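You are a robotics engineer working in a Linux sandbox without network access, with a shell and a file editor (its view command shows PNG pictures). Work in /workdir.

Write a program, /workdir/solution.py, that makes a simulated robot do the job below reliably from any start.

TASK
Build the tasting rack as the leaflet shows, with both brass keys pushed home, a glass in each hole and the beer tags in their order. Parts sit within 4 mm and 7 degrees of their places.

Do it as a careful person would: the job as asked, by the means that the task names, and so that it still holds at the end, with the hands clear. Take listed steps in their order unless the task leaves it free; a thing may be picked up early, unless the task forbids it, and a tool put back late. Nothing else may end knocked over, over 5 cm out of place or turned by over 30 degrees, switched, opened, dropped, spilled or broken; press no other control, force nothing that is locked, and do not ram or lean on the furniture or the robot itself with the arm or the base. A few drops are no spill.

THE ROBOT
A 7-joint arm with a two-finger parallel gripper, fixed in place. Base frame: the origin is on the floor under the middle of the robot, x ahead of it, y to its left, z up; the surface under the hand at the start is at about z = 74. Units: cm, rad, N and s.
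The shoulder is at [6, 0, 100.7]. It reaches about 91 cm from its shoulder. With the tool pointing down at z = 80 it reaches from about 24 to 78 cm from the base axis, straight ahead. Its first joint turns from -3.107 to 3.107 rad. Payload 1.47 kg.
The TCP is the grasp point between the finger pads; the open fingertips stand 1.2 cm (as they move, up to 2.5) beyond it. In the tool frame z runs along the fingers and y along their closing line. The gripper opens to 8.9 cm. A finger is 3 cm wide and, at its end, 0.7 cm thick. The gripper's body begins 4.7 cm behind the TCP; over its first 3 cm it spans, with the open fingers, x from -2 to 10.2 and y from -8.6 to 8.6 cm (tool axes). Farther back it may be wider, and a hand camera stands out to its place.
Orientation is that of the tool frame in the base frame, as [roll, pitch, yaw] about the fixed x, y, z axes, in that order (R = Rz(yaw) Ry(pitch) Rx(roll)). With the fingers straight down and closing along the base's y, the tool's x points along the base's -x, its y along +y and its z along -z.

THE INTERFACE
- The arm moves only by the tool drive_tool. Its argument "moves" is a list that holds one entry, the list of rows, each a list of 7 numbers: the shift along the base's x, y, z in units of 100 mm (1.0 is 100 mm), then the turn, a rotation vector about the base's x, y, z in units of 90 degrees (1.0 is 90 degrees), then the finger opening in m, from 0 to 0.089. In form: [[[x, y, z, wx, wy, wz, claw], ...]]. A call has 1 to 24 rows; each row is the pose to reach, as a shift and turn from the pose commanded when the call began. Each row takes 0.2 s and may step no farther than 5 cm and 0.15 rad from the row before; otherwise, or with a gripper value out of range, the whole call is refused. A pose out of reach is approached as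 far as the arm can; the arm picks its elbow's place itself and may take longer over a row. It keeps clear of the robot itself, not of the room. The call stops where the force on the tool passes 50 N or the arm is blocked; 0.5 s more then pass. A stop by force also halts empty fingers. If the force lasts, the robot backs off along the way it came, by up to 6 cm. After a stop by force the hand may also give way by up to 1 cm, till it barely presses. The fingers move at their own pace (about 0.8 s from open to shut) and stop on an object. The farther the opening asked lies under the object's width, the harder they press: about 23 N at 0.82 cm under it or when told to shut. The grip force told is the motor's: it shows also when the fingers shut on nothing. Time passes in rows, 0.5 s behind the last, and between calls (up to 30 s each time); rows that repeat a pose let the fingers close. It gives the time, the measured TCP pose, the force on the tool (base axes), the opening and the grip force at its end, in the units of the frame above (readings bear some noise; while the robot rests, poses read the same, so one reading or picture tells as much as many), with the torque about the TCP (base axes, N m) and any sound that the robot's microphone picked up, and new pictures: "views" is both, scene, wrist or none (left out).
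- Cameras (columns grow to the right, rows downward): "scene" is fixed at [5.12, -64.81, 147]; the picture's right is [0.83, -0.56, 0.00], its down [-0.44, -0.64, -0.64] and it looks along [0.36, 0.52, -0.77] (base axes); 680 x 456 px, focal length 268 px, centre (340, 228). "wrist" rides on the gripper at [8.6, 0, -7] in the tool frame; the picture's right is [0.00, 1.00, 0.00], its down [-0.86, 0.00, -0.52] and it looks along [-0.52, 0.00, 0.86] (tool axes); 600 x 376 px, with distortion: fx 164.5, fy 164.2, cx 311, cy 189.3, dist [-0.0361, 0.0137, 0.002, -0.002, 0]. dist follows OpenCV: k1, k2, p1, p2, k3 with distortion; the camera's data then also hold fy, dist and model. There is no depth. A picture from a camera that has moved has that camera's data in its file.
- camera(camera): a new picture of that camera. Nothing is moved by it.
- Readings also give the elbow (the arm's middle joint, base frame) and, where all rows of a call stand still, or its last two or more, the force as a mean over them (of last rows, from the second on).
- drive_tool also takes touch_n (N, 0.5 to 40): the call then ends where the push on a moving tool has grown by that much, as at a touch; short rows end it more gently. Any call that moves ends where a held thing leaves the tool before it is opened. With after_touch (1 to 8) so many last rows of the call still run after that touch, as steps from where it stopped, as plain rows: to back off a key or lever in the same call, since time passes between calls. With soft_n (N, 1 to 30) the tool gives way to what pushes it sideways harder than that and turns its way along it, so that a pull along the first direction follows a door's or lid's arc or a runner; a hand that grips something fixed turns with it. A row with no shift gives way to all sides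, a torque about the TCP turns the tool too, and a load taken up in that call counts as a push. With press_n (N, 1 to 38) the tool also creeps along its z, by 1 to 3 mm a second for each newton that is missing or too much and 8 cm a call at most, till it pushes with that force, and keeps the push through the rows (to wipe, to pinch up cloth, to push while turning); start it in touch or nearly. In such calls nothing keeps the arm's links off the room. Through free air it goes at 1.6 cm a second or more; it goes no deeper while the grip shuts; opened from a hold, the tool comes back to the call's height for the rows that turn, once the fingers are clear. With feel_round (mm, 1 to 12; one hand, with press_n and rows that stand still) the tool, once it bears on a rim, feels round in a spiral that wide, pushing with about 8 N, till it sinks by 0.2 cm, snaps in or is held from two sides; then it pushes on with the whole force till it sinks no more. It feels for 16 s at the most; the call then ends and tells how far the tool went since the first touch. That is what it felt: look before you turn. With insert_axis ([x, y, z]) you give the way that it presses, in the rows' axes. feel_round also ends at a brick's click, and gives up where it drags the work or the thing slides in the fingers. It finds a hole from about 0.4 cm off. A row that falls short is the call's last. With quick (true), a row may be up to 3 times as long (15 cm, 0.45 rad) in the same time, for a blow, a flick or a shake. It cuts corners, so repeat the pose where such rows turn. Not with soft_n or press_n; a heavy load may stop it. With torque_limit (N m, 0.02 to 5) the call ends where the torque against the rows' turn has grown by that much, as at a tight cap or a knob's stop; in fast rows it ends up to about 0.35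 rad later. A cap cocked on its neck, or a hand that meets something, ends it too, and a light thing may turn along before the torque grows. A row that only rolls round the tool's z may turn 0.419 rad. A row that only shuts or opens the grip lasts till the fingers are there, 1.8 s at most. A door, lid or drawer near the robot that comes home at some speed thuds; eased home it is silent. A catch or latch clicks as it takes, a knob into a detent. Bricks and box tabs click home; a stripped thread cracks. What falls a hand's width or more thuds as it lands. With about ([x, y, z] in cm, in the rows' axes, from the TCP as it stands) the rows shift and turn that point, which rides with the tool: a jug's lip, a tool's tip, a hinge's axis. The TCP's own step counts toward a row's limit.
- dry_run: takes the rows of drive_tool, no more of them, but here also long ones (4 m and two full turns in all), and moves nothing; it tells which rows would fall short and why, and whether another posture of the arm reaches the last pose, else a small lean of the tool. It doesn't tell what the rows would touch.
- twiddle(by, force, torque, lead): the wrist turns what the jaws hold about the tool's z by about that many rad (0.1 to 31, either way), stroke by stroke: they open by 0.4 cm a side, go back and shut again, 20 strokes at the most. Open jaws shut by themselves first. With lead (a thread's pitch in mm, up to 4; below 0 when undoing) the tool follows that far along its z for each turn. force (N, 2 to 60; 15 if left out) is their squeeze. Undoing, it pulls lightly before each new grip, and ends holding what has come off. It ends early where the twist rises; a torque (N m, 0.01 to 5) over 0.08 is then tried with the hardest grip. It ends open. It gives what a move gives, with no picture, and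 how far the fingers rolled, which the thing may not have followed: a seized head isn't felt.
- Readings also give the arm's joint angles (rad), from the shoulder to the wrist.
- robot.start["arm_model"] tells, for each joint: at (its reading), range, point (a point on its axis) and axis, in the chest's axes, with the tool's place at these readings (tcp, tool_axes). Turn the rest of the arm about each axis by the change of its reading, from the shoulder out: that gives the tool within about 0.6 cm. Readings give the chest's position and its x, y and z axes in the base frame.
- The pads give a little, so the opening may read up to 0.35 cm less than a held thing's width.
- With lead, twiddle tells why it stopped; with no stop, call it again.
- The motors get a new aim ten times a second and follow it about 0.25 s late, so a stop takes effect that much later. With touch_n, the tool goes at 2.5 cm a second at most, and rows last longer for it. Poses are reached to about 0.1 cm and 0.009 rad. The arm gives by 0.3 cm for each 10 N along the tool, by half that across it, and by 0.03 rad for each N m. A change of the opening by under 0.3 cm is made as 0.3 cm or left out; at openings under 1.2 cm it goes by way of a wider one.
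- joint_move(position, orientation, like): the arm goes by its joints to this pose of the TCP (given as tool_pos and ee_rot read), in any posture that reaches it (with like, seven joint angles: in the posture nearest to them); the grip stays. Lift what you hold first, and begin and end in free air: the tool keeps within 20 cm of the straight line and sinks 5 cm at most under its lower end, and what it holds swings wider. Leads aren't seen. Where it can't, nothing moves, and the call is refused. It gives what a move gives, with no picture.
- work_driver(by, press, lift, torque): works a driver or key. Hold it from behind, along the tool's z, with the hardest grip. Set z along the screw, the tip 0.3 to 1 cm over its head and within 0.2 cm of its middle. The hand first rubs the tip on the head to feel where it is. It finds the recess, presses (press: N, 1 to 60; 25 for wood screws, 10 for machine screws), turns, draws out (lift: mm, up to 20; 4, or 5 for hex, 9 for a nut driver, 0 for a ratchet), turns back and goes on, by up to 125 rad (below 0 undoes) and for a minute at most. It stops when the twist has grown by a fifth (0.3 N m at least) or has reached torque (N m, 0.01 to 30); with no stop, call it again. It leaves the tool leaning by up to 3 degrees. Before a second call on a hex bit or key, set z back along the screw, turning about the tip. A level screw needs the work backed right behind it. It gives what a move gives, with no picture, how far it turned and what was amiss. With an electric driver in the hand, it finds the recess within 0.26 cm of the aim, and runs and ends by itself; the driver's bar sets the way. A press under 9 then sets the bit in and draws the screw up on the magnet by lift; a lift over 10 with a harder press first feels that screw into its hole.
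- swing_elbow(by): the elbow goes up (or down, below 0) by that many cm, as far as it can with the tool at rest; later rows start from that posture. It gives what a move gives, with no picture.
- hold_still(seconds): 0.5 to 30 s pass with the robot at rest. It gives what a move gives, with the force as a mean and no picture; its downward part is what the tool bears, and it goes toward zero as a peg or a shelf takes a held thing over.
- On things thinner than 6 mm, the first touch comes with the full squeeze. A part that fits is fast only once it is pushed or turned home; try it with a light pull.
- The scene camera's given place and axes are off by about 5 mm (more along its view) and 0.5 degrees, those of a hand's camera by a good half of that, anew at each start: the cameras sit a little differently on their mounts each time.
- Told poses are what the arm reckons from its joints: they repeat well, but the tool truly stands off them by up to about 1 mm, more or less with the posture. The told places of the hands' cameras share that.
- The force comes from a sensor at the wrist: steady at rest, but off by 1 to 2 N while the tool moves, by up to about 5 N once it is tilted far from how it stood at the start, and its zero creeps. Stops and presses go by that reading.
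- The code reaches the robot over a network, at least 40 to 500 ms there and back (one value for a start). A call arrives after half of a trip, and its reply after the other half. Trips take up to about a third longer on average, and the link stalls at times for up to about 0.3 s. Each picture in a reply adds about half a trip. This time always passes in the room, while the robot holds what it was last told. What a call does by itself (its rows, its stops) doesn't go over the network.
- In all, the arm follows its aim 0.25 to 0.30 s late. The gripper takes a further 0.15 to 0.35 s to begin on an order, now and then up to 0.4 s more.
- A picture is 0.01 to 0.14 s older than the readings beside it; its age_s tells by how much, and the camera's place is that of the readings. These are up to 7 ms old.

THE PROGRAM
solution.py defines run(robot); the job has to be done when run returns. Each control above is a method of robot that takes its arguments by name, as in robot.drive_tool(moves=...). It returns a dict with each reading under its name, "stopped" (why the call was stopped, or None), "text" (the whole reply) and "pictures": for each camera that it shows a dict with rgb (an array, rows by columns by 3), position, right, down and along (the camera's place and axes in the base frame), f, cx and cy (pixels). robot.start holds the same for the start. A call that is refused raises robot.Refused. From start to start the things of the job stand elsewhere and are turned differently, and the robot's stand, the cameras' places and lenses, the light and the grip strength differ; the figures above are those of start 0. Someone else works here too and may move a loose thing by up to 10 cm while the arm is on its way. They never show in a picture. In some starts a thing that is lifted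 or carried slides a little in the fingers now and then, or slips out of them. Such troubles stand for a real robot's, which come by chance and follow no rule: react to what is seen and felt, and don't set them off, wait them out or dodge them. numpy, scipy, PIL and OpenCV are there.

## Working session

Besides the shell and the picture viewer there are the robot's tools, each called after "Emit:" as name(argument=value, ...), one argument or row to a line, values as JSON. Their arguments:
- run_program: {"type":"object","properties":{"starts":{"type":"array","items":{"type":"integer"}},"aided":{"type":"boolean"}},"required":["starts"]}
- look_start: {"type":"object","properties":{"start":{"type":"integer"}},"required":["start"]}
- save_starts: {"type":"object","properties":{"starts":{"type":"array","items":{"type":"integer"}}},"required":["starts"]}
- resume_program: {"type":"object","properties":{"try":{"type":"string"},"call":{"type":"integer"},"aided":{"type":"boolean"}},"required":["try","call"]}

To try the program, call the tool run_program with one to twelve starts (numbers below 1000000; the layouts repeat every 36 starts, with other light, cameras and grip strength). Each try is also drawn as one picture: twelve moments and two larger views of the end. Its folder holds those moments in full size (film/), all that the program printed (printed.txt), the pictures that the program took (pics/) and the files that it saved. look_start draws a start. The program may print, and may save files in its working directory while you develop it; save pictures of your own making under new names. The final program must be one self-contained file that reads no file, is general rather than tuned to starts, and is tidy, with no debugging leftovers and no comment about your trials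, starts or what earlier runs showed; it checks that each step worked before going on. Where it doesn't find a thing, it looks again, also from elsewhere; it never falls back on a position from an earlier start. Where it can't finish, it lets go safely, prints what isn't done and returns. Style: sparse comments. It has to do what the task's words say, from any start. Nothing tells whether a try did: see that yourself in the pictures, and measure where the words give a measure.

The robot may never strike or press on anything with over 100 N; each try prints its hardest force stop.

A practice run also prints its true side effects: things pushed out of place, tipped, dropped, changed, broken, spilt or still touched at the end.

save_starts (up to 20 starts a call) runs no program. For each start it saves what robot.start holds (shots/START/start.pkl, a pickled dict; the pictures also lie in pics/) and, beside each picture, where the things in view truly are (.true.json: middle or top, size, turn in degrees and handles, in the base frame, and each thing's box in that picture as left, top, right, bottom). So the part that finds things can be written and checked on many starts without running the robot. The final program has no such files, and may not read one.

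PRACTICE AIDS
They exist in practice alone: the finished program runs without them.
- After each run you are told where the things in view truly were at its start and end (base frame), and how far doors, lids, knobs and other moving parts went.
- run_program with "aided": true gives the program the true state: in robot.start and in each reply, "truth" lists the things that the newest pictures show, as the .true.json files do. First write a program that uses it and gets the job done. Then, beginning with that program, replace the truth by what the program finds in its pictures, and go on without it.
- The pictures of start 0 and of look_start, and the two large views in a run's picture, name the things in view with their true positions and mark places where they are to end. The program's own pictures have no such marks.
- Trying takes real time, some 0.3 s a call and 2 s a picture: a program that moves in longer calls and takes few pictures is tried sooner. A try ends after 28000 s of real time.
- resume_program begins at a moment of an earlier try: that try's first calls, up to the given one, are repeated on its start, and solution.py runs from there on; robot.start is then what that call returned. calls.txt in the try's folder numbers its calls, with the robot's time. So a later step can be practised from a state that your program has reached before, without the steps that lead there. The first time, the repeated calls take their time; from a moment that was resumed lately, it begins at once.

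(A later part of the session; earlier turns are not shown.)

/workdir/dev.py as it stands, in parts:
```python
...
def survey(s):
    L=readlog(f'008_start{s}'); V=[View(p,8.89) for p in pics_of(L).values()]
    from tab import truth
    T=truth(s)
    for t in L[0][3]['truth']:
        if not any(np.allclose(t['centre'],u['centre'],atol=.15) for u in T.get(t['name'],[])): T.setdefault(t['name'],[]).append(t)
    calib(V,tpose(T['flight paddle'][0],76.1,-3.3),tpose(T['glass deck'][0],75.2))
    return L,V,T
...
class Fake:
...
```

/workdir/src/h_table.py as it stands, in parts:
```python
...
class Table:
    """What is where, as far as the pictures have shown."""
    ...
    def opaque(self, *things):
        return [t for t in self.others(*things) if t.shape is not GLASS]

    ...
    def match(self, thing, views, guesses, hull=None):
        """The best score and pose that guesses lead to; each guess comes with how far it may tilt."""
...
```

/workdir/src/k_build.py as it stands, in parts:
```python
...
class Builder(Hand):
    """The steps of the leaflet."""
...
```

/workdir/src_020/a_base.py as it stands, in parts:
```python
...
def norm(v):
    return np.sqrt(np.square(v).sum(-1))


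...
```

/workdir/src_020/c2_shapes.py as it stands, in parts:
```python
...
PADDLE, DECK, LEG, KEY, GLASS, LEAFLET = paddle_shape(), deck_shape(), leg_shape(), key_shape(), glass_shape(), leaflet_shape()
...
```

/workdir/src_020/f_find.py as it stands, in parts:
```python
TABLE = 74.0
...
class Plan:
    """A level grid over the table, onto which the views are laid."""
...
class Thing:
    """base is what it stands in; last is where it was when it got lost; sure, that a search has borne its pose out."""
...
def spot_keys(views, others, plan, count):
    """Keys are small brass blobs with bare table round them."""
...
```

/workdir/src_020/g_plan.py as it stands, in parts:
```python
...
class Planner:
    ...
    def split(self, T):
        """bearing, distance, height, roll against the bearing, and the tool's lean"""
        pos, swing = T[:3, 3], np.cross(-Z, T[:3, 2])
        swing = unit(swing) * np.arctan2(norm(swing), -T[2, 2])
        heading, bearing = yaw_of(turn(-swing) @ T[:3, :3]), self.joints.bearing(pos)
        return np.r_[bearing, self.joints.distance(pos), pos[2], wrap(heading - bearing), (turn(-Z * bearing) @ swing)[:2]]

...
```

Emit:
run_program(
  starts=[84,85,86,87,88,89,90,91,92,93,94,95],
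  aided=true,
)

```text
start 84: the program ran to its end; ended at 509 s after 274 calls; force stops 0; side effects: none; picture: runs/024_start84/film.png
truly, at the start (base frame, cm): flight paddle middle [55.7, -6.0, 75.1], turned -88.0 degrees; rack leg middle [34.2, 31.2, 78.9], turned -61.0 degrees; brass key middle [74.7, -26.2, 74.9], turned -178.0 degrees; rack leg middle [43.0, 36.1, 78.9], turned -61.0 degrees; brass key middle [62.4, -34.4, 74.9], turned 52.0 degrees; glass deck middle [33.7, -6.9, 74.6], turned -90.0 degrees; flight glass middle [55.4, -52.2, 78.8], turned -3.0 degrees; pilsner tag middle [45.7, 29.6, 76.6], turned -61.0 degrees; flight glass middle [52.1, -35.3, 78.8], turned -11.0 degrees; wheat tag middle [34.7, 23.4, 76.6], turned -61.0 degrees; flight glass middle [31.0, -32.5, 78.8], turned 20.0 degrees; pale ale tag middle [49.4, 31.7, 76.6], turned -61.0 degrees; flight glass middle [35.0, -43.6, 78.8], turned 63.0 degrees; amber tag middle [38.4, 25.5, 76.6], turned -61.0 degrees; flight glass middle [74.2, -34.4, 78.8], turned 152.0 degrees; stout tag middle [42.0, 27.6, 76.6], turned -61.0 degrees
truly, at the end (base frame, cm): flight paddle middle [55.7, -6.0, 75.0], turned -88.0 degrees; rack leg middle [58.2, -20.0, 79.4], turned -88.0 degrees; brass key middle [58.2, -20.3, 82.0], turned -88.0 degrees; rack leg middle [57.1, 14.7, 79.4], turned -88.0 degrees; brass key middle [57.1, 15.0, 82.0], turned 92.0 degrees; glass deck middle [57.7, -2.6, 80.5], turned 92.0 degrees; flight glass middle [57.5, 3.5, 80.9], turned 119.0 degrees; pilsner tag middle [50.8, 9.6, 77.0], turned -88.0 degrees; flight glass middle [57.7, -2.7, 80.9], turned -55.0 degrees; wheat tag middle [51.0, 3.4, 77.0], turned -88.0 degrees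; flight glass middle [58.1, -15.1, 80.9], turned -8.0 degrees; pale ale tag middle [51.3, -2.8, 77.0], turned -88.0 degrees; flight glass middle [57.8, -8.9, 80.9], turned 50.0 degrees; amber tag middle [51.4, -9.0, 77.0], turned -88.0 degrees; flight glass middle [57.3, 9.7, 80.9], turned -116.0 degrees; stout tag middle [51.6, -15.3, 77.0], turned -88.0 degrees

start 85: the program ran to its end; ended at 485 s after 252 calls; force stops 0; side effects: none; picture: runs/024_start85/film.png
truly, at the start (base frame, cm): flight paddle middle [45.9, -18.6, 75.1], turned -90.0 degrees; rack leg middle [40.1, 22.4, 78.9], turned -71.0 degrees; brass key middle [25.9, -31.2, 74.9], turned 165.0 degrees; rack leg middle [49.5, 25.6, 78.9], turned -71.0 degrees; brass key middle [56.8, -45.8, 74.9], turned 124.0 degrees; glass deck middle [33.6, -12.8, 74.6], turned -90.0 degrees; flight glass middle [49.5, -64.2, 78.8], turned 26.0 degrees; pilsner tag middle [51.1, 18.7, 76.6], turned -71.0 degrees; flight glass middle [33.6, -39.6, 78.8], turned -130.0 degrees; wheat tag middle [39.1, 14.6, 76.6], turned -71.0 degrees; flight glass middle [31.4, -50.8, 78.8], turned -117.0 degrees; pale ale tag middle [55.0, 20.1, 76.6], turned -71.0 degrees; flight glass middle [46.6, -49.2, 78.8], turned -1.0 degrees; amber tag middle [43.1, 16.0, 76.6], turned -71.0 degrees; flight glass middle [73.6, -45.3, 78.8], turned -149.0 degrees; stout tag middle [47.1, 17.4, 76.6], turned -71.0 degrees
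truly, at the end (base frame, cm): flight paddle middle [45.9, -18.6, 75.0], turned -90.0 degrees; rack leg middle [47.8, -32.7, 79.4], turned -90.0 degrees; brass key middle [47.8, -33.0, 82.0], turned -90.0 degrees; rack leg middle [48.0, 2.0, 79.4], turned -90.0 degrees; brass key middle [48.1, 2.3, 82.0], turned 90.0 degrees; glass deck middle [47.9, -15.4, 80.5], turned 90.0 degrees; flight glass middle [48.0, -9.1, 80.9], turned 11.0 degrees; pilsner tag middle [41.7, -2.9, 77.0], turned -91.0 degrees; flight glass middle [47.9, -27.7, 80.9], turned -146.0 degrees; wheat tag middle [41.6, -9.1, 77.0], turned -90.0 degrees; flight glass middle [47.9, -21.6, 80.9], turned -132.0 degrees; pale ale tag middle [41.6, -15.3, 77.0], turned -90.0 degrees; flight glass middle [48.0, -15.4, 80.9], turned -31.0 degrees; amber tag middle [41.5, -21.5, 77.0], turned -90.0 degrees; flight glass middle [48.1, -3.0, 80.9], turned -180.0 degrees; stout tag middle [41.4, -27.7, 77.0], turned -90.0 degrees

start 86: the program ran to its end; ended at 613 s after 300 calls; force stops 0; side effects: none; picture: runs/024_start86/film.png
truly, at the start (base frame, cm): flight paddle middle [50.9, -15.6, 75.1], turned -89.0 degrees; rack leg middle [53.4, 22.5, 78.9], turned -69.0 degrees; brass key middle [28.2, -31.0, 74.9], turned -148.0 degrees; rack leg middle [62.8, 26.1, 78.9], turned -69.0 degrees; brass key middle [41.2, -41.3, 74.9], turned 25.0 degrees; glass deck middle [38.4, -15.7, 74.6], turned 85.0 degrees; flight glass middle [38.1, -48.6, 78.8], turned 131.0 degrees; pilsner tag middle [64.5, 19.3, 76.6], turned -69.0 degrees; flight glass middle [46.3, -68.0, 78.8], turned -167.0 degrees; wheat tag middle [52.7, 14.8, 76.6], turned -69.0 degrees; flight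 glass middle [77.6, -45.7, 78.8], turned -116.0 degrees; pale ale tag middle [68.4, 20.7, 76.6], turned -69.0 degrees; flight glass middle [53.3, -47.5, 78.8], turned 74.0 degrees; amber tag middle [56.7, 16.3, 76.6], turned -69.0 degrees; flight glass middle [62.0, -39.1, 78.8], turned -95.0 degrees; stout tag middle [60.6, 17.8, 76.6], turned -69.0 degrees
truly, at the end (base frame, cm): flight paddle middle [50.9, -15.6, 75.0], turned -89.0 degrees; rack leg middle [53.1, -29.7, 79.4], turned -89.0 degrees; brass key middle [53.1, -30.0, 82.0], turned -89.0 degrees; rack leg middle [52.8, 5.1, 79.4], turned -89.0 degrees; brass key middle [52.8, 5.4, 82.0], turned 91.0 degrees; glass deck middle [53.0, -12.3, 80.5], turned -90.0 degrees; flight glass middle [53.1, -24.7, 80.9], turned 116.0 degrees; pilsner tag middle [46.4, 0.0, 77.0], turned -90.0 degrees; flight glass middle [53.0, -6.1, 80.9], turned 179.0 degrees; wheat tag middle [46.5, -6.1, 77.0], turned -89.0 degrees; flight glass middle [52.9, 0.1, 80.9], turned -146.0 degrees; pale ale tag middle [46.5, -12.3, 77.0], turned -89.0 degrees; flight glass middle [53.1, -18.5, 80.9], turned 44.0 degrees; amber tag middle [46.6, -18.6, 77.0], turned -90.0 degrees; flight glass middle [53.0, -12.3, 80.9], turned -139.0 degrees; stout tag middle [46.6, -24.8, 77.0], turned -89.0 degrees
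Trouble: the leg is no longer where it was
Trouble: the leg does not sit in its place

start 87: the program ran to its end; ended at 631 s after 291 calls; force stops 0; side effects: none; picture: runs/024_start87/film.png
truly, at the start (base frame, cm): flight paddle middle [53.7, 38.1, 75.1], turned -46.0 degrees; rack leg middle [14.1, 51.0, 78.9], turned -39.0 degrees; brass key middle [81.6, 29.7, 74.9], turned -19.0 degrees; rack leg middle [20.4, 58.7, 78.9], turned -39.0 degrees; brass key middle [63.7, 4.1, 74.9], turned 140.0 degrees; glass deck middle [43.9, 27.0, 74.6], turned -50.0 degrees; flight glass middle [69.7, 8.1, 78.8], turned -154.0 degrees; pilsner tag middle [25.4, 53.7, 76.6], turned -39.0 degrees; flight glass middle [79.1, -2.3, 78.8], turned 15.0 degrees; wheat tag middle [17.4, 43.9, 76.6], turned -39.0 degrees; flight glass middle [42.3, 13.0, 78.8], turned 93.0 degrees; pale ale tag middle [28.0, 56.9, 76.6], turned -39.0 degrees; flight glass middle [76.3, 13.2, 78.8], turned 140.0 degrees; amber tag middle [20.1, 47.2, 76.6], turned -39.0 degrees; flight glass middle [78.5, 35.9, 78.8], turned -52.0 degrees; stout tag middle [22.7, 50.4, 76.6], turned -39.0 degrees
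truly, at the end (base frame, cm): flight paddle middle [53.7, 38.1, 75.0], turned -46.0 degrees; rack leg middle [65.0, 29.5, 79.4], turned -46.0 degrees; brass key middle [65.1, 29.3, 82.0], turned -46.0 degrees; rack leg middle [40.7, 54.3, 79.4], turned -46.0 degrees; brass key middle [40.5, 54.5, 82.0], turned 134.0 degrees; glass deck middle [52.8, 41.9, 80.5], turned 134.0 degrees; flight glass middle [57.2, 37.5, 80.9], turned 176.0 degrees; pilsner tag middle [39.6, 46.3, 77.0], turned -46.0 degrees; flight glass middle [48.4, 46.5, 80.9], turned 135.0 degrees; wheat tag middle [43.9, 41.9, 77.0], turned -46.0 degrees; flight glass middle [61.5, 33.1, 80.9], turned 46.0 degrees; pale ale tag middle [48.2, 37.4, 77.0], turned -45.0 degrees; flight glass middle [52.9, 41.9, 80.9], turned 94.0 degrees; amber tag middle [52.6, 33.0, 77.0], turned -46.0 degrees; flight glass middle [44.1, 50.8, 80.9], turned 7.0 degrees; stout tag middle [56.9, 28.6, 77.0], turned -46.0 degrees

start 88: the program ran to its end; ended at 547 s after 283 calls; force stops 0; side effects: none; picture: runs/024_start88/film.png
truly, at the start (base frame, cm): flight paddle middle [47.5, 3.7, 75.1], turned -90.0 degrees; rack leg middle [42.1, 48.1, 78.9], turned -119.0 degrees; brass key middle [56.2, 1.3, 74.9], turned 113.0 degrees; rack leg middle [50.8, 43.2, 78.9], turned -119.0 degrees; brass key middle [29.6, -17.5, 74.9], turned -73.0 degrees; glass deck middle [29.5, 8.4, 74.6], turned 78.0 degrees; flight glass middle [57.8, -39.1, 78.8], turned -11.0 degrees; pilsner tag middle [46.7, 37.5, 76.6], turned -119.0 degrees; flight glass middle [47.5, -26.1, 78.8], turned 14.0 degrees; wheat tag middle [35.7, 43.7, 76.6], turned -119.0 degrees; flight glass middle [30.7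, -29.2, 78.8], turned -48.0 degrees; pale ale tag middle [50.4, 35.5, 76.6], turned -119.0 degrees; flight glass middle [47.8, -35.1, 78.8], turned 98.0 degrees; amber tag middle [39.4, 41.6, 76.6], turned -119.0 degrees; flight glass middle [64.1, -28.9, 78.8], turned -65.0 degrees; stout tag middle [43.1, 39.6, 76.6], turned -119.0 degrees
truly, at the end (base frame, cm): flight paddle middle [47.5, 3.7, 75.0], turned -90.0 degrees; rack leg middle [49.5, -10.4, 79.4], turned -90.0 degrees; brass key middle [49.4, -10.6, 82.0], turned -90.0 degrees; rack leg middle [49.5, 24.4, 79.4], turned -90.0 degrees; brass key middle [49.5, 24.7, 82.0], turned 90.0 degrees; glass deck middle [49.4, 7.0, 80.5], turned -90.0 degrees; flight glass middle [49.4, 19.3, 80.9], turned 77.0 degrees; pilsner tag middle [43.1, 19.4, 77.0], turned -90.0 degrees; flight glass middle [49.5, 0.7, 80.9], turned 119.0 degrees; wheat tag middle [43.1, 13.2, 77.0], turned -90.0 degrees; flight glass middle [49.5, -5.3, 80.9], turned -78.0 degrees; pale ale tag middle [43.1, 7.0, 77.0], turned -90.0 degrees; flight glass middle [49.4, 6.9, 80.9], turned -143.0 degrees; amber tag middle [43.1, 0.8, 77.0], turned -90.0 degrees; flight glass middle [49.5, 13.1, 80.9], turned 40.0 degrees; stout tag middle [43.1, -5.4, 77.0], turned -90.0 degrees

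start 89: the program ran to its end; ended at 580 s after 283 calls; force stops 0; side effects: none; picture: runs/024_start89/film.png
truly, at the start (base frame, cm): flight paddle middle [38.5, -38.5, 75.1], turned -125.0 degrees; rack leg middle [64.5, -1.4, 78.9], turned -118.0 degrees; brass key middle [14.7, -58.4, 74.9], turned -73.0 degrees; rack leg middle [73.3, -6.2, 78.9], turned -118.0 degrees; brass key middle [3.1, -45.5, 74.9], turned -130.0 degrees; glass deck middle [25.8, -23.3, 74.6], turned -144.0 degrees; flight glass middle [1.6, -56.7, 78.8], turned -127.0 degrees; pilsner tag middle [69.3, -11.9, 76.6], turned -118.0 degrees; flight glass middle [4.3, -36.2, 78.8], turned 46.0 degrees; wheat tag middle [58.2, -5.9, 76.6], turned -118.0 degrees; flight glass middle [8.5, -49.4, 78.8], turned -30.0 degrees; pale ale tag middle [72.9, -13.9, 76.6], turned -118.0 degrees; flight glass middle [23.1, -73.4, 78.8], turned 11.0 degrees; amber tag middle [61.9, -7.9, 76.6], turned -118.0 degrees; flight glass middle [19.3, -64.2, 78.8], turned 149.0 degrees; stout tag middle [65.6, -9.9, 76.6], turned -118.0 degrees
truly, at the end (base frame, cm): flight paddle middle [38.5, -38.5, 75.0], turned -125.0 degrees; rack leg middle [32.0, -51.2, 79.4], turned -125.0 degrees; brass key middle [31.9, -51.4, 82.0], turned -125.0 degrees; rack leg middle [52.0, -22.7, 79.4], turned -125.0 degrees; brass key middle [52.1, -22.4, 82.0], turned 55.0 degrees; glass deck middle [42.0, -37.0, 80.5], turned 55.0 degrees; flight glass middle [42.0, -37.1, 80.9], turned -147.0 degrees; pilsner tag middle [43.9, -23.1, 77.0], turned -125.0 degrees; flight glass middle [34.9, -47.2, 80.9], turned 25.0 degrees; wheat tag middle [40.4, -28.2, 77.0], turned -125.0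 degrees; flight glass middle [38.5, -42.1, 80.9], turned -50.0 degrees; pale ale tag middle [36.8, -33.3, 77.0], turned -125.0 degrees; flight glass middle [49.2, -26.7, 80.9], turned 110.0 degrees; amber tag middle [33.2, -38.4, 77.0], turned -125.0 degrees; flight glass middle [45.6, -32.0, 80.9], turned 114.0 degrees; stout tag middle [29.7, -43.4, 77.0], turned -124.0 degrees

start 90: the program ran to its end; ended at 688 s after 331 calls; force stops 0; side effects: none; picture: runs/024_start90/film.png
truly, at the start (base frame, cm): flight paddle middle [47.8, 39.8, 75.1], turned 128.0 degrees; rack leg middle [11.1, 62.0, 78.9], turned -48.0 degrees; brass key middle [69.3, 20.6, 74.9], turned -73.0 degrees; rack leg middle [18.5, 68.7, 78.9], turned -48.0 degrees; brass key middle [88.2, 16.5, 74.9], turned -161.0 degrees; glass deck middle [31.2, 31.9, 74.6], turned 127.0 degrees; flight glass middle [76.7, 24.9, 78.8], turned -35.0 degrees; pilsner tag middle [22.6, 63.0, 76.6], turned -48.0 degrees; flight glass middle [83.3, 20.5, 78.8], turned -123.0 degrees; wheat tag middle [13.3, 54.5, 76.6], turned -48.0 degrees; flight glass middle [73.1, 14.2, 78.8], turned 56.0 degrees; pale ale tag middle [25.7, 65.8, 76.6], turned -48.0 degrees; flight glass middle [58.1, 6.6, 78.8], turned -119.0 degrees; amber tag middle [16.4, 57.4, 76.6], turned -48.0 degrees; flight glass middle [65.5, 0.2, 78.8], turned -21.0 degrees; stout tag middle [19.5, 60.2, 76.6], turned -48.0 degrees
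truly, at the end (base frame, cm): flight paddle middle [47.8, 39.8, 75.0], turned 128.0 degrees; rack leg middle [37.5, 49.7, 79.4], turned 129.0 degrees; brass key middle [59.3, 22.3, 82.0], turned -52.0 degrees; rack leg middle [59.1, 22.4, 79.4], turned 128.0 degrees; brass key middle [37.3, 49.9, 82.0], turned 129.0 degrees; glass deck middle [48.3, 36.1, 80.5], turned 128.0 degrees; flight glass middle [56.1, 26.3, 80.9], turned -67.0 degrees; pilsner tag middle [61.0, 30.3, 77.0], turned 128.0 degrees; flight glass middle [40.6, 45.7, 80.9], turned -40.0 degrees; wheat tag middle [57.1, 35.1, 77.0], turned 128.0 degrees; flight glass middle [52.2, 31.3, 80.9], turned 5.0 degrees; pale ale tag middle [53.3, 40.0, 77.0], turned 128.0 degrees; flight glass middle [44.4, 40.9, 80.9], turned -6.0 degrees; amber tag middle [49.4, 44.9, 77.0], turned 128.0 degrees; flight glass middle [48.3, 36.1, 80.9], turned 92.0 degrees; stout tag middle [45.5, 49.7, 77.0], turned 128.0 degrees
Trouble: the glass has been moved

start 91: the program ran to its end; ended at 556 s after 307 calls; force stops 0; side effects: none; picture: runs/024_start91/film.png
truly, at the start (base frame, cm): flight paddle middle [52.0, 32.8, 75.1], turned -42.0 degrees; rack leg middle [10.0, 44.6, 78.9], turned -40.0 degrees; brass key middle [67.6, 9.1, 74.9], turned 81.0 degrees; rack leg middle [16.5, 52.2, 78.9], turned -40.0 degrees; brass key middle [75.3, 10.2, 74.9], turned -84.0 degrees; glass deck middle [41.2, 21.2, 74.6], turned -37.0 degrees; flight glass middle [60.9, 1.1, 78.8], turned -73.0 degrees; pilsner tag middle [21.3, 47.1, 76.6], turned -40.0 degrees; flight glass middle [78.8, -10.3, 78.8], turned -51.0 degrees; wheat tag middle [13.2, 37.5, 76.6], turned -40.0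 degrees; flight glass middle [42.3, 5.0, 78.8], turned 70.0 degrees; pale ale tag middle [24.0, 50.3, 76.6], turned -40.0 degrees; flight glass middle [85.1, 16.1, 78.8], turned 27.0 degrees; amber tag middle [15.9, 40.7, 76.6], turned -40.0 degrees; flight glass middle [55.2, -7.7, 78.8], turned -144.0 degrees; stout tag middle [18.6, 43.9, 76.6], turned -40.0 degrees
truly, at the end (base frame, cm): flight paddle middle [52.0, 32.8, 75.0], turned -42.0 degrees; rack leg middle [63.8, 24.9, 79.4], turned -42.0 degrees; brass key middle [64.0, 24.8, 82.0], turned -42.0 degrees; rack leg middle [37.8, 48.1, 79.4], turned -42.0 degrees; brass key middle [37.6, 48.3, 82.0], turned 138.0 degrees; glass deck middle [50.7, 36.5, 80.5], turned 138.0 degrees; flight glass middle [50.8, 36.4, 80.9], turned -101.0 degrees; pilsner tag middle [37.4, 40.0, 77.0], turned -42.0 degrees; flight glass middle [46.2, 40.6, 80.9], turned -63.0 degrees; wheat tag middle [41.9, 35.9, 77.0], turned -42.0 degrees; flight glass middle [60.1, 28.3, 80.9], turned 18.0 degrees; pale ale tag middle [46.6, 31.8, 77.0], turned -42.0 degrees; flight glass middle [41.5, 44.8, 80.9], turned 121.0 degrees; amber tag middle [51.2, 27.7, 77.0], turned -42.0 degrees; flight glass middle [55.4, 32.3, 80.9], turned -156.0 degrees; stout tag middle [55.8, 23.5, 77.0], turned -42.0 degrees
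Trouble: the glass slipped out of the fingers

start 92: the program ran to its end; ended at 535 s after 254 calls; force stops 0; side effects: none; picture: runs/024_start92/film.png
truly, at the start (base frame, cm): flight paddle middle [47.1, -16.3, 75.1], turned -89.0 degrees; rack leg middle [41.9, 24.4, 78.9], turned -96.0 degrees; brass key middle [35.6, -58.5, 74.9], turned 110.0 degrees; rack leg middle [51.8, 23.4, 78.9], turned -96.0 degrees; brass key middle [37.3, -18.5, 74.9], turned 80.0 degrees; glass deck middle [29.2, -6.9, 74.6], turned -94.0 degrees; flight glass middle [61.9, -44.1, 78.8], turned -99.0 degrees; pilsner tag middle [50.3, 16.6, 76.6], turned -96.0 degrees; flight glass middle [34.8, -41.0, 78.8], turned 115.0 degrees; wheat tag middle [37.8, 17.8, 76.6], turned -96.0 degrees; flight glass middle [65.0, -57.1, 78.8], turned 56.0 degrees; pale ale tag middle [54.5, 16.1, 76.6], turned -96.0 degrees; flight glass middle [39.8, -49.1, 78.8], turned -101.0 degrees; amber tag middle [42.0, 17.4, 76.6], turned -96.0 degrees; flight glass middle [47.2, -60.3, 78.8], turned -68.0 degrees; stout tag middle [46.2, 17.0, 76.6], turned -96.0 degrees
truly, at the end (base frame, cm): flight paddle middle [47.1, -16.3, 75.0], turned -89.0 degrees; rack leg middle [49.3, -30.4, 79.4], turned -89.0 degrees; brass key middle [49.0, 4.7, 82.0], turned 91.0 degrees; rack leg middle [49.0, 4.4, 79.4], turned -89.0 degrees; brass key middle [49.3, -30.6, 82.0], turned -90.0 degrees; glass deck middle [49.2, -13.0, 80.5], turned 90.0 degrees; flight glass middle [49.2, -13.1, 80.9], turned -128.0 degrees; pilsner tag middle [42.6, -0.6, 77.0], turned -89.0 degrees; flight glass middle [49.3, -25.4, 80.9], turned 100.0 degrees; wheat tag middle [42.7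, -6.8, 77.0], turned -89.0 degrees; flight glass middle [49.1, -0.7, 80.9], turned 56.0 degrees; pale ale tag middle [42.7, -13.0, 77.0], turned -90.0 degrees; flight glass middle [49.2, -19.3, 80.9], turned -115.0 degrees; amber tag middle [42.8, -19.2, 77.0], turned -89.0 degrees; flight glass middle [49.1, -6.9, 80.9], turned -83.0 degrees; stout tag middle [42.8, -25.4, 77.0], turned -89.0 degrees

start 93: the program ran to its end; ended at 518 s after 255 calls; force stops 0; side effects: none; picture: runs/024_start93/film.png
truly, at the start (base frame, cm): flight paddle middle [49.8, 4.3, 75.1], turned -85.0 degrees; rack leg middle [33.4, 44.8, 78.9], turned -105.0 degrees; brass key middle [27.0, -26.1, 74.9], turned 77.0 degrees; rack leg middle [43.0, 42.2, 78.9], turned -105.0 degrees; brass key middle [63.0, -33.9, 74.9], turned 136.0 degrees; glass deck middle [30.2, 5.7, 74.6], turned 83.0 degrees; flight glass middle [69.9, -22.4, 78.8], turned -109.0 degrees; pilsner tag middle [40.5, 35.7, 76.6], turned -105.0 degrees; flight glass middle [39.0, -27.1, 78.8], turned -97.0 degrees; wheat tag middle [28.3, 38.9, 76.6], turned -105.0 degrees; flight glass middle [52.2, -43.4, 78.8], turned 123.0 degrees; pale ale tag middle [44.5, 34.6, 76.6], turned -105.0 degrees; flight glass middle [41.2, -35.4, 78.8], turned -171.0 degrees; amber tag middle [32.4, 37.8, 76.6], turned -105.0 degrees; flight glass middle [52.5, -24.2, 78.8], turned -64.0 degrees; stout tag middle [36.4, 36.8, 76.6], turned -105.0 degrees
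truly, at the end (base frame, cm): flight paddle middle [49.8, 4.3, 75.0], turned -85.0 degrees; rack leg middle [52.9, -9.6, 79.4], turned -85.0 degrees; brass key middle [53.0, -9.8, 82.0], turned -85.0 degrees; rack leg middle [50.2, 25.1, 79.4], turned -86.0 degrees; brass key middle [50.1, 25.4, 82.0], turned 94.0 degrees; glass deck middle [51.5, 7.7, 80.5], turned -86.0 degrees; flight glass middle [50.5, 20.1, 80.9], turned -14.0 degrees; pilsner tag middle [44.2, 19.6, 77.0], turned -86.0 degrees; flight glass middle [52.6, -4.6, 80.9], turned -122.0 degrees; wheat tag middle [44.6, 13.5, 77.0], turned -86.0 degrees; flight glass middle [51.1, 14.0, 80.9], turned -113.0 degrees; pale ale tag middle [45.2, 7.2, 77.0], turned -85.0 degrees; flight glass middle [52.0, 1.7, 80.9], turned 164.0 degrees; amber tag middle [45.7, 1.0, 77.0], turned -85.0 degrees; flight glass middle [51.5, 7.6, 80.9], turned 46.0 degrees; stout tag middle [46.2, -5.1, 77.0], turned -86.0 degrees

start 94: the program ran to its end; ended at 528 s after 265 calls; force stops 0; side effects: none; picture: runs/024_start94/film.png
truly, at the start (base frame, cm): flight paddle middle [56.1, -14.2, 75.1], turned 85.0 degrees; rack leg middle [41.6, 31.5, 78.9], turned -114.0 degrees; brass key middle [28.7, -25.2, 74.9], turned 45.0 degrees; rack leg middle [50.7, 27.4, 78.9], turned -114.0 degrees; brass key middle [29.4, -43.4, 74.9], turned 111.0 degrees; glass deck middle [37.0, -8.8, 74.6], turned 90.0 degrees; flight glass middle [42.0, -34.0, 78.8], turned -42.0 degrees; pilsner tag middle [47.1, 21.4, 76.6], turned -114.0 degrees; flight glass middle [42.1, -49.1, 78.8], turned -100.0 degrees; wheat tag middle [35.6, 26.5, 76.6], turned -114.0 degrees; flight glass middle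 [60.5, -53.5, 78.8], turned 158.0 degrees; pale ale tag middle [51.0, 19.6, 76.6], turned -114.0 degrees; flight glass middle [36.6, -57.8, 78.8], turned -176.0 degrees; amber tag middle [39.5, 24.8, 76.6], turned -114.0 degrees; flight glass middle [56.6, -43.3, 78.8], turned -59.0 degrees; stout tag middle [43.3, 23.1, 76.6], turned -114.0 degrees
truly, at the end (base frame, cm): flight paddle middle [56.1, -14.2, 75.0], turned 85.0 degrees; rack leg middle [55.3, 0.0, 79.4], turned 85.0 degrees; brass key middle [55.3, 0.2, 82.0], turned 85.0 degrees; rack leg middle [52.4, -34.7, 79.4], turned 85.0 degrees; brass key middle [52.4, -35.0, 82.0], turned -95.0 degrees; glass deck middle [53.9, -17.3, 80.5], turned 85.0 degrees; flight glass middle [54.9, -5.0, 80.9], turned -77.0 degrees; pilsner tag middle [59.2, -30.3, 77.0], turned 85.0 degrees; flight glass middle [54.4, -11.2, 80.9], turned -121.0 degrees; wheat tag middle [59.7, -24.1, 77.0], turned 85.0 degrees; flight glass middle [52.7, -29.8, 80.9], turned 138.0 degrees; pale ale tag middle [60.2, -17.9, 77.0], turned 85.0 degrees; flight glass middle [53.8, -17.4, 80.9], turned 164.0 degrees; amber tag middle [60.7, -11.6, 77.0], turned 85.0 degrees; flight glass middle [53.4, -23.5, 80.9], turned -94.0 degrees; stout tag middle [61.2, -5.5, 77.0], turned 85.0 degrees

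start 95: the program ran to its end; ended at 778 s after 412 calls; force stops 0; side effects: none; picture: runs/024_start95/film.png
truly, at the start (base frame, cm): flight paddle middle [53.9, -14.1, 75.1], turned -89.0 degrees; rack leg middle [43.4, 30.4, 78.9], turned -105.0 degrees; brass key middle [51.3, -61.7, 74.9], turned 16.0 degrees; rack leg middle [53.0, 27.9, 78.9], turned -105.0 degrees; brass key middle [31.4, -51.1, 74.9], turned -121.0 degrees; glass deck middle [37.6, -9.9, 74.6], turned -85.0 degrees; flight glass middle [52.9, -51.7, 78.8], turned -4.0 degrees; pilsner tag middle [50.5, 21.3, 76.6], turned -105.0 degrees; flight glass middle [40.5, -47.4, 78.8], turned -75.0 degrees; wheat tag middle [38.3, 24.5, 76.6], turned -105.0 degrees; flight glass middle [32.8, -38.2, 78.8], turned -154.0 degrees; pale ale tag middle [54.6, 20.3, 76.6], turned -105.0 degrees; flight glass middle [50.7, -42.3, 78.8], turned -17.0 degrees; amber tag middle [42.4, 23.4, 76.6], turned -105.0 degrees; flight glass middle [73.4, -42.1, 78.8], turned 136.0 degrees; stout tag middle [46.4, 22.4, 76.6], turned -105.0 degrees
truly, at the end (base frame, cm): flight paddle middle [53.9, -14.1, 75.0], turned -89.0 degrees; rack leg middle [56.1, -28.1, 79.4], turned -89.0 degrees; brass key middle [56.1, -28.4, 82.0], turned -89.0 degrees; rack leg middle [55.6, 6.6, 79.4], turned -89.0 degrees; brass key middle [55.6, 6.9, 82.0], turned 91.0 degrees; glass deck middle [55.8, -10.7, 80.5], turned 91.0 degrees; flight glass middle [55.7, -4.5, 80.9], turned -32.0 degrees; pilsner tag middle [49.3, 1.6, 77.0], turned -89.0 degrees; flight glass middle [55.8, -16.9, 80.9], turned -89.0 degrees; wheat tag middle [49.4, -4.6, 77.0], turned -90.0 degrees; flight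 glass middle [56.0, -23.1, 80.9], turned 178.0 degrees; pale ale tag middle [49.5, -10.8, 77.0], turned -89.0 degrees; flight glass middle [55.8, -10.7, 80.9], turned -46.0 degrees; amber tag middle [49.5, -17.0, 77.0], turned -90.0 degrees; flight glass middle [55.7, 1.7, 80.9], turned 76.0 degrees; stout tag middle [49.6, -23.2, 77.0], turned -90.0 degrees
Trouble: the glass has been moved
Trouble: the key slipped out of the fingers
Trouble: the key slipped out of the fingers
Trouble: the glass has been moved
```

```bash
cd /workdir; OMP_NUM_THREADS=1 python3 verdict.py 024 | awk '{printf "%s %s %s; ",$1,$3,$4}'; echo; for s in 86 90 95; do echo $s; grep -h "WATCH\|RECHECK\|TROUBLE\|locate\|OUT\|confirm leg\|slid " runs/024_start$s/notes.txt | cut -c1-130; done; grep -B6 "TROUBLE the leg" runs/024_start86/notes.txt | cut -c1-130; grep -h -A1 "fit block" runs/02[04]*/notes.txt runs/017*/notes.txt | grep "fit leg" | awk '{print $(NF-1)}' | sort -n | head -12 | tr '\n' ' '; grep -h -B1 "confirm leg" runs/02[04]*/notes.txt runs/017*/notes.txt | grep "fit leg" | awk '{print $(NF-1)}' | sort -n | head -12 | tr '\n' ' '
```

```text
024_start84 0.17 OK; 024_start85 0.23 OK; 024_start86 0.28 OK; 024_start87 0.23 OK; 024_start88 0.15 OK; 024_start89 0.17 OK; 024_start90 0.30 OK; 024_start91 0.19 OK; 024_start92 0.31 OK; 024_start93 0.22 OK; 024_start94 0.17 OK; 024_start95 0.17 OK; 
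86
19 TROUBLE the leg is no longer where it was None
29 locate leg 0.795 [62.83  26.095 78.733] [-0.  0.  1.]
47 slid -0.106
56 confirm leg True 0.006 0.003
69 confirm leg False 0.0 0.0
69 TROUBLE the leg does not sit in its place None
80 locate leg 0.892 [ 53.016 -29.784  79.239] [-0. -0.  1.]
90
33 confirm leg True 0.01 0.001
48 confirm leg True 0.027 0.002
231 WATCH False [array([84.144, 19.99 , 74.   ])]
231 TROUBLE the glass has been moved None
95
30 slid 0.631
39 confirm leg True 0.015 0.002
52 confirm leg True 0.009 0.001
71 WATCH True [array([ 38.351, -38.617,  74.   ])]
71 TROUBLE the glass has been moved None
138 TROUBLE the key slipped out of the fingers stopped in row 5: the held thing left the tool; the commanded pose is now the measu
149 locate key 1.214 [ 41.644 -61.194  74.657] [-0. -1. -0.]
162 TROUBLE the key slipped out of the fingers stopped in row 6: the held thing left the tool; the commanded pose is now the measu
173 locate key 1.202 [ 41.689 -62.326  74.623] [-0. -1. -0.]
198 WATCH True [array([ 45.155, -46.829,  74.   ])]
198 TROUBLE the glass has been moved None
280 slid 0.015
17 tags [3 0 4 1 2] [np.float64(2.322613088425642), np.float64(0.35128365790127175)]
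17 loose [0.919 0.784 0.753 0.697 0.569] [0.761 0.512 0.   ]
17 pick leg [62.802 26.095 75.6  ] 2.983 1.2 [ 0.431 62.505 82.492 -0.071  0.    -0.   ]
18 travel 15 [ 0.431 62.505 86.992 -0.071  0.    -0.   ] [ 0.332  0.627  0.133  1.449 -0.091  1.079  0.122] None
19 fit block [-0.006  0.004 -0.013 -0.    -0.     0.001] 0.814 467
19 fit leg [-0.028 -0.006  0.    -0.    -0.    -0.003] 0.597 77
19 TROUBLE the leg is no longer where it was None
--
64 inhand leg [-0.039  0.01   0.013 -0.    -0.003  0.   ] 0.774 103
64 fit paddle [-0.033 -0.08  -0.01  -0.     0.    -0.006] 0.794 266
66 lower [0.031 0.022 0.039] [0.2 0.5 0.1] stopped in row 16: the force o
69 fit paddle [ 0.033  0.011 -0.016 -0.     0.     0.001] 0.739 339
69 fit leg [-0.006  0.008 -0.002  0.001 -0.    -0.   ] 0.465 60
69 confirm leg False 0.0 0.0
69 TROUBLE the leg does not sit in its place None
0.597 0.605 0.609 0.635 0.638 0.638 0.648 0.69 0.692 0.695 0.696 0.709 0.465 0.566 0.598 0.62 0.626 0.641 0.641 0.646 0.651 0.667 0.68 0.695 
```

```bash
cd /workdir; python3 - <<'E'
import glob,re
import numpy as np
R=[]
for f in sorted(glob.glob('runs/0[12]*/notes.txt')):
    if int(f[5:8])<14: continue
    ls=[l for l in open(f) if re.match(r'\d+ loose',l)]
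    for l in ls:
        g,k=[[float(x) for x in m.split()] for m in re.findall(r'\[(.*?)\]',l)]
        g+=[0]*8;k+=[0]*3
        R.append((f[5:16],len(ls),g[4],g[5],k[1],k[2]))
print(len(R))
for c,name,rev in((2,'5th glass',0),(3,'6th',1),(4,'2nd key',0),(5,'3rd',1)):
    print(name,[(r[0],r[1],r[c]) for r in sorted(R,key=lambda r:r[c],reverse=rev)[:7]])
T=[]
for f in sorted(glob.glob('runs/0[12]*/notes.txt')):
    for l in open(f):
        if re.match(r'\d+ tags',l): T.append(sorted(float(x) for x in re.findall(r'float64\((.*?)\)',l)))
T=np.array(T); print('tag cost best',np.sort(T[:,0])[-6:],'other',np.sort(T[:,1])[:6], 'gap',np.sort(T[:,1]-T[:,0])[:4])
for nm in('deck','key','tag'):
    S=[]
    for f in sorted(glob.glob('runs/0[12]*/notes.txt')):
        if int(f[5:8])<17: continue
        L=open(f).read().splitlines()
        for a,b in zip(L,L[1:]):
            if ' confirm ' in b and nm in b and ' fit ' in a: S.append(float(a.split()[-2]))
    print('confirm',nm,len(S),np.sort(S)[:10])
    S=[]
    for f in sorted(glob.glob('runs/0[12]*/notes.txt')):
        if int(f[5:8]) not in(17,20,22,23,24): continue
        L=open(f).read().splitlines()
        for a,b in zip(L,L[1:]):
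            if (' grip ' in b or 'no longer' in b) and nm in a and ' fit ' in a: S.append(float(a.split()[-2]))
    print('sight',nm,len(S),np.sort(S)[:10])
E
```

```text
79
5th glass [('024_start86', 1, 0.569), ('017_start22', 1, 0.627), ('017_start14', 1, 0.632), ('022_start83', 1, 0.634), ('016_start24', 1, 0.639), ('024_start92', 1, 0.657), ('018_start35', 1, 0.658)]
6th [('017_start20', 1, 0.406), ('020_start65', 1, 0.356), ('017_start25', 1, 0.333), ('015_start21', 1, 0.332), ('020_start36', 1, 0.332), ('016_start16', 1, 0.331), ('024_start90', 1, 0.329)]
2nd key [('024_start95', 1, 0.479), ('014_start59', 1, 0.486), ('024_start92', 1, 0.504), ('024_start86', 1, 0.512), ('017_start28', 1, 0.526), ('019_start54', 1, 0.548), ('019_start62', 1, 0.549)]
3rd [('020_start66', 1, 0.506), ('023_start74', 1, 0.501), ('019_start57', 1, 0.472), ('024_start88', 1, 0.461), ('023_start39', 1, 0.453), ('015_start3/', 1, 0.442), ('014_start39', 1, 0.425)]
tag cost best [0.63027568 0.64292437 0.67802881 0.69488197 0.71180467 0.72088651] other [2.27032446 2.28243168 2.29054155 2.30989298 2.30992113 2.31537176] gap [1.56154517 1.85951206 1.8629428  1.8697544 ]
confirm deck 60 [0.886 0.892 0.895 0.9   0.901 0.903 0.913 0.914 0.916 0.925]
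sight deck 50 [0.944 0.956 0.958 0.97  0.98  0.986 0.986 0.987 0.987 0.99 ]
confirm key 119 [0.73  0.732 0.744 0.765 0.769 0.78  0.795 0.846 0.846 0.846]
sight key 154 [0.798 0.81  0.828 0.832 0.849 0.85  0.851 0.853 0.858 0.861]
confirm tag 255 [0.791 0.793 0.8   0.82  0.835 0.835 0.843 0.854 0.888 0.889]
sight tag 203 [0.627 0.664 0.664 0.682 0.691 0.718 0.727 0.727 0.727 0.727]
```

```bash
cd /workdir; cat > q35.py <<'E'
exec(open('/workdir/dev.py').read())
from multiprocessing import Pool
def log(*a): pass
def work(run):
    r=Fake(run,40); b=Builder(r); got={}
    old=Table.find_loose
    def fl(self,views):
        ok=old(self,views); got['v']=views; raise Stop
    Table.find_loose=fl
    try: b.survey()
    except Stop: pass
    Table.find_loose=old
    T=[t for _,_,_,o,_ in r.L[:18] for t in o.get('truth',[]) if t['name']=='brass key']; V=got['v']; table=b.table; s=run
    for sc,p in spot_keys(V,table.opaque(*table.keys),Plan(TABLE+.9,.33),2):
        if sc>.25:
            d=min(norm(np.array(t['centre'][:2])-p[:2,3]) for t in T); k=Thing('key',KEY,p); table.keys[0].pose=table.keys[1].pose=None
            fit,_=table.fit([k],V,(.3,.3,1e-3,1e-4,1e-4,.1))
            s+=' | %.2f d%.1f (%.0f,%.0f) e%.2f/%d'%(sc,d,*p[:2,3],fit.share,fit.samples)
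    return s
with Pool(2) as p:
    for s in p.imap(work,sys.argv[1:]): print(s,flush=True)
E
OMP_NUM_THREADS=1 python3 q35.py 024_start95 024_start92 024_start86 024_start88 023_start74 023_start39 020_start66 024_start84 024_start90 024_start87 2>&1 | tail -12
```

```text
024_start95 | 0.78 d0.0 (31,-51) e0.93/219 | 0.48 d0.1 (51,-62) e0.71/118
024_start92 | 0.65 d0.0 (37,-19) e0.90/183 | 0.50 d0.3 (36,-59) e0.78/141
024_start86 | 0.76 d0.1 (28,-31) e0.97/120 | 0.51 d0.0 (41,-41) e0.93/208
024_start88 | 0.80 d0.3 (29,-17) e0.97/79 | 0.79 d0.2 (56,1) e0.95/243 | 0.46 d73.2 (79,71) e1.00/11
023_start74 | 0.80 d0.1 (74,-8) e0.97/177 | 0.78 d0.3 (86,13) e0.98/124 | 0.50 d1.3 (85,13) e0.64/124
023_start39 | 0.78 d0.1 (55,-32) e0.93/197 | 0.72 d0.1 (37,-32) e0.85/105 | 0.45 d106.1 (80,71) e1.00/11
020_start66 | 0.79 d0.1 (30,-10) e1.00/92 | 0.75 d0.0 (51,-44) e0.96/144 | 0.51 d91.2 (81,66) e1.00/11
024_start84 | 0.81 d0.2 (63,-34) e0.88/184 | 0.80 d0.3 (75,-26) e0.93/242
024_start90 | 0.70 d0.0 (69,21) e0.94/203 | 0.61 d0.3 (88,17) e0.80/122
024_start87 | 0.73 d0.0 (82,30) e0.93/114 | 0.63 d0.2 (64,4) e0.92/263
```

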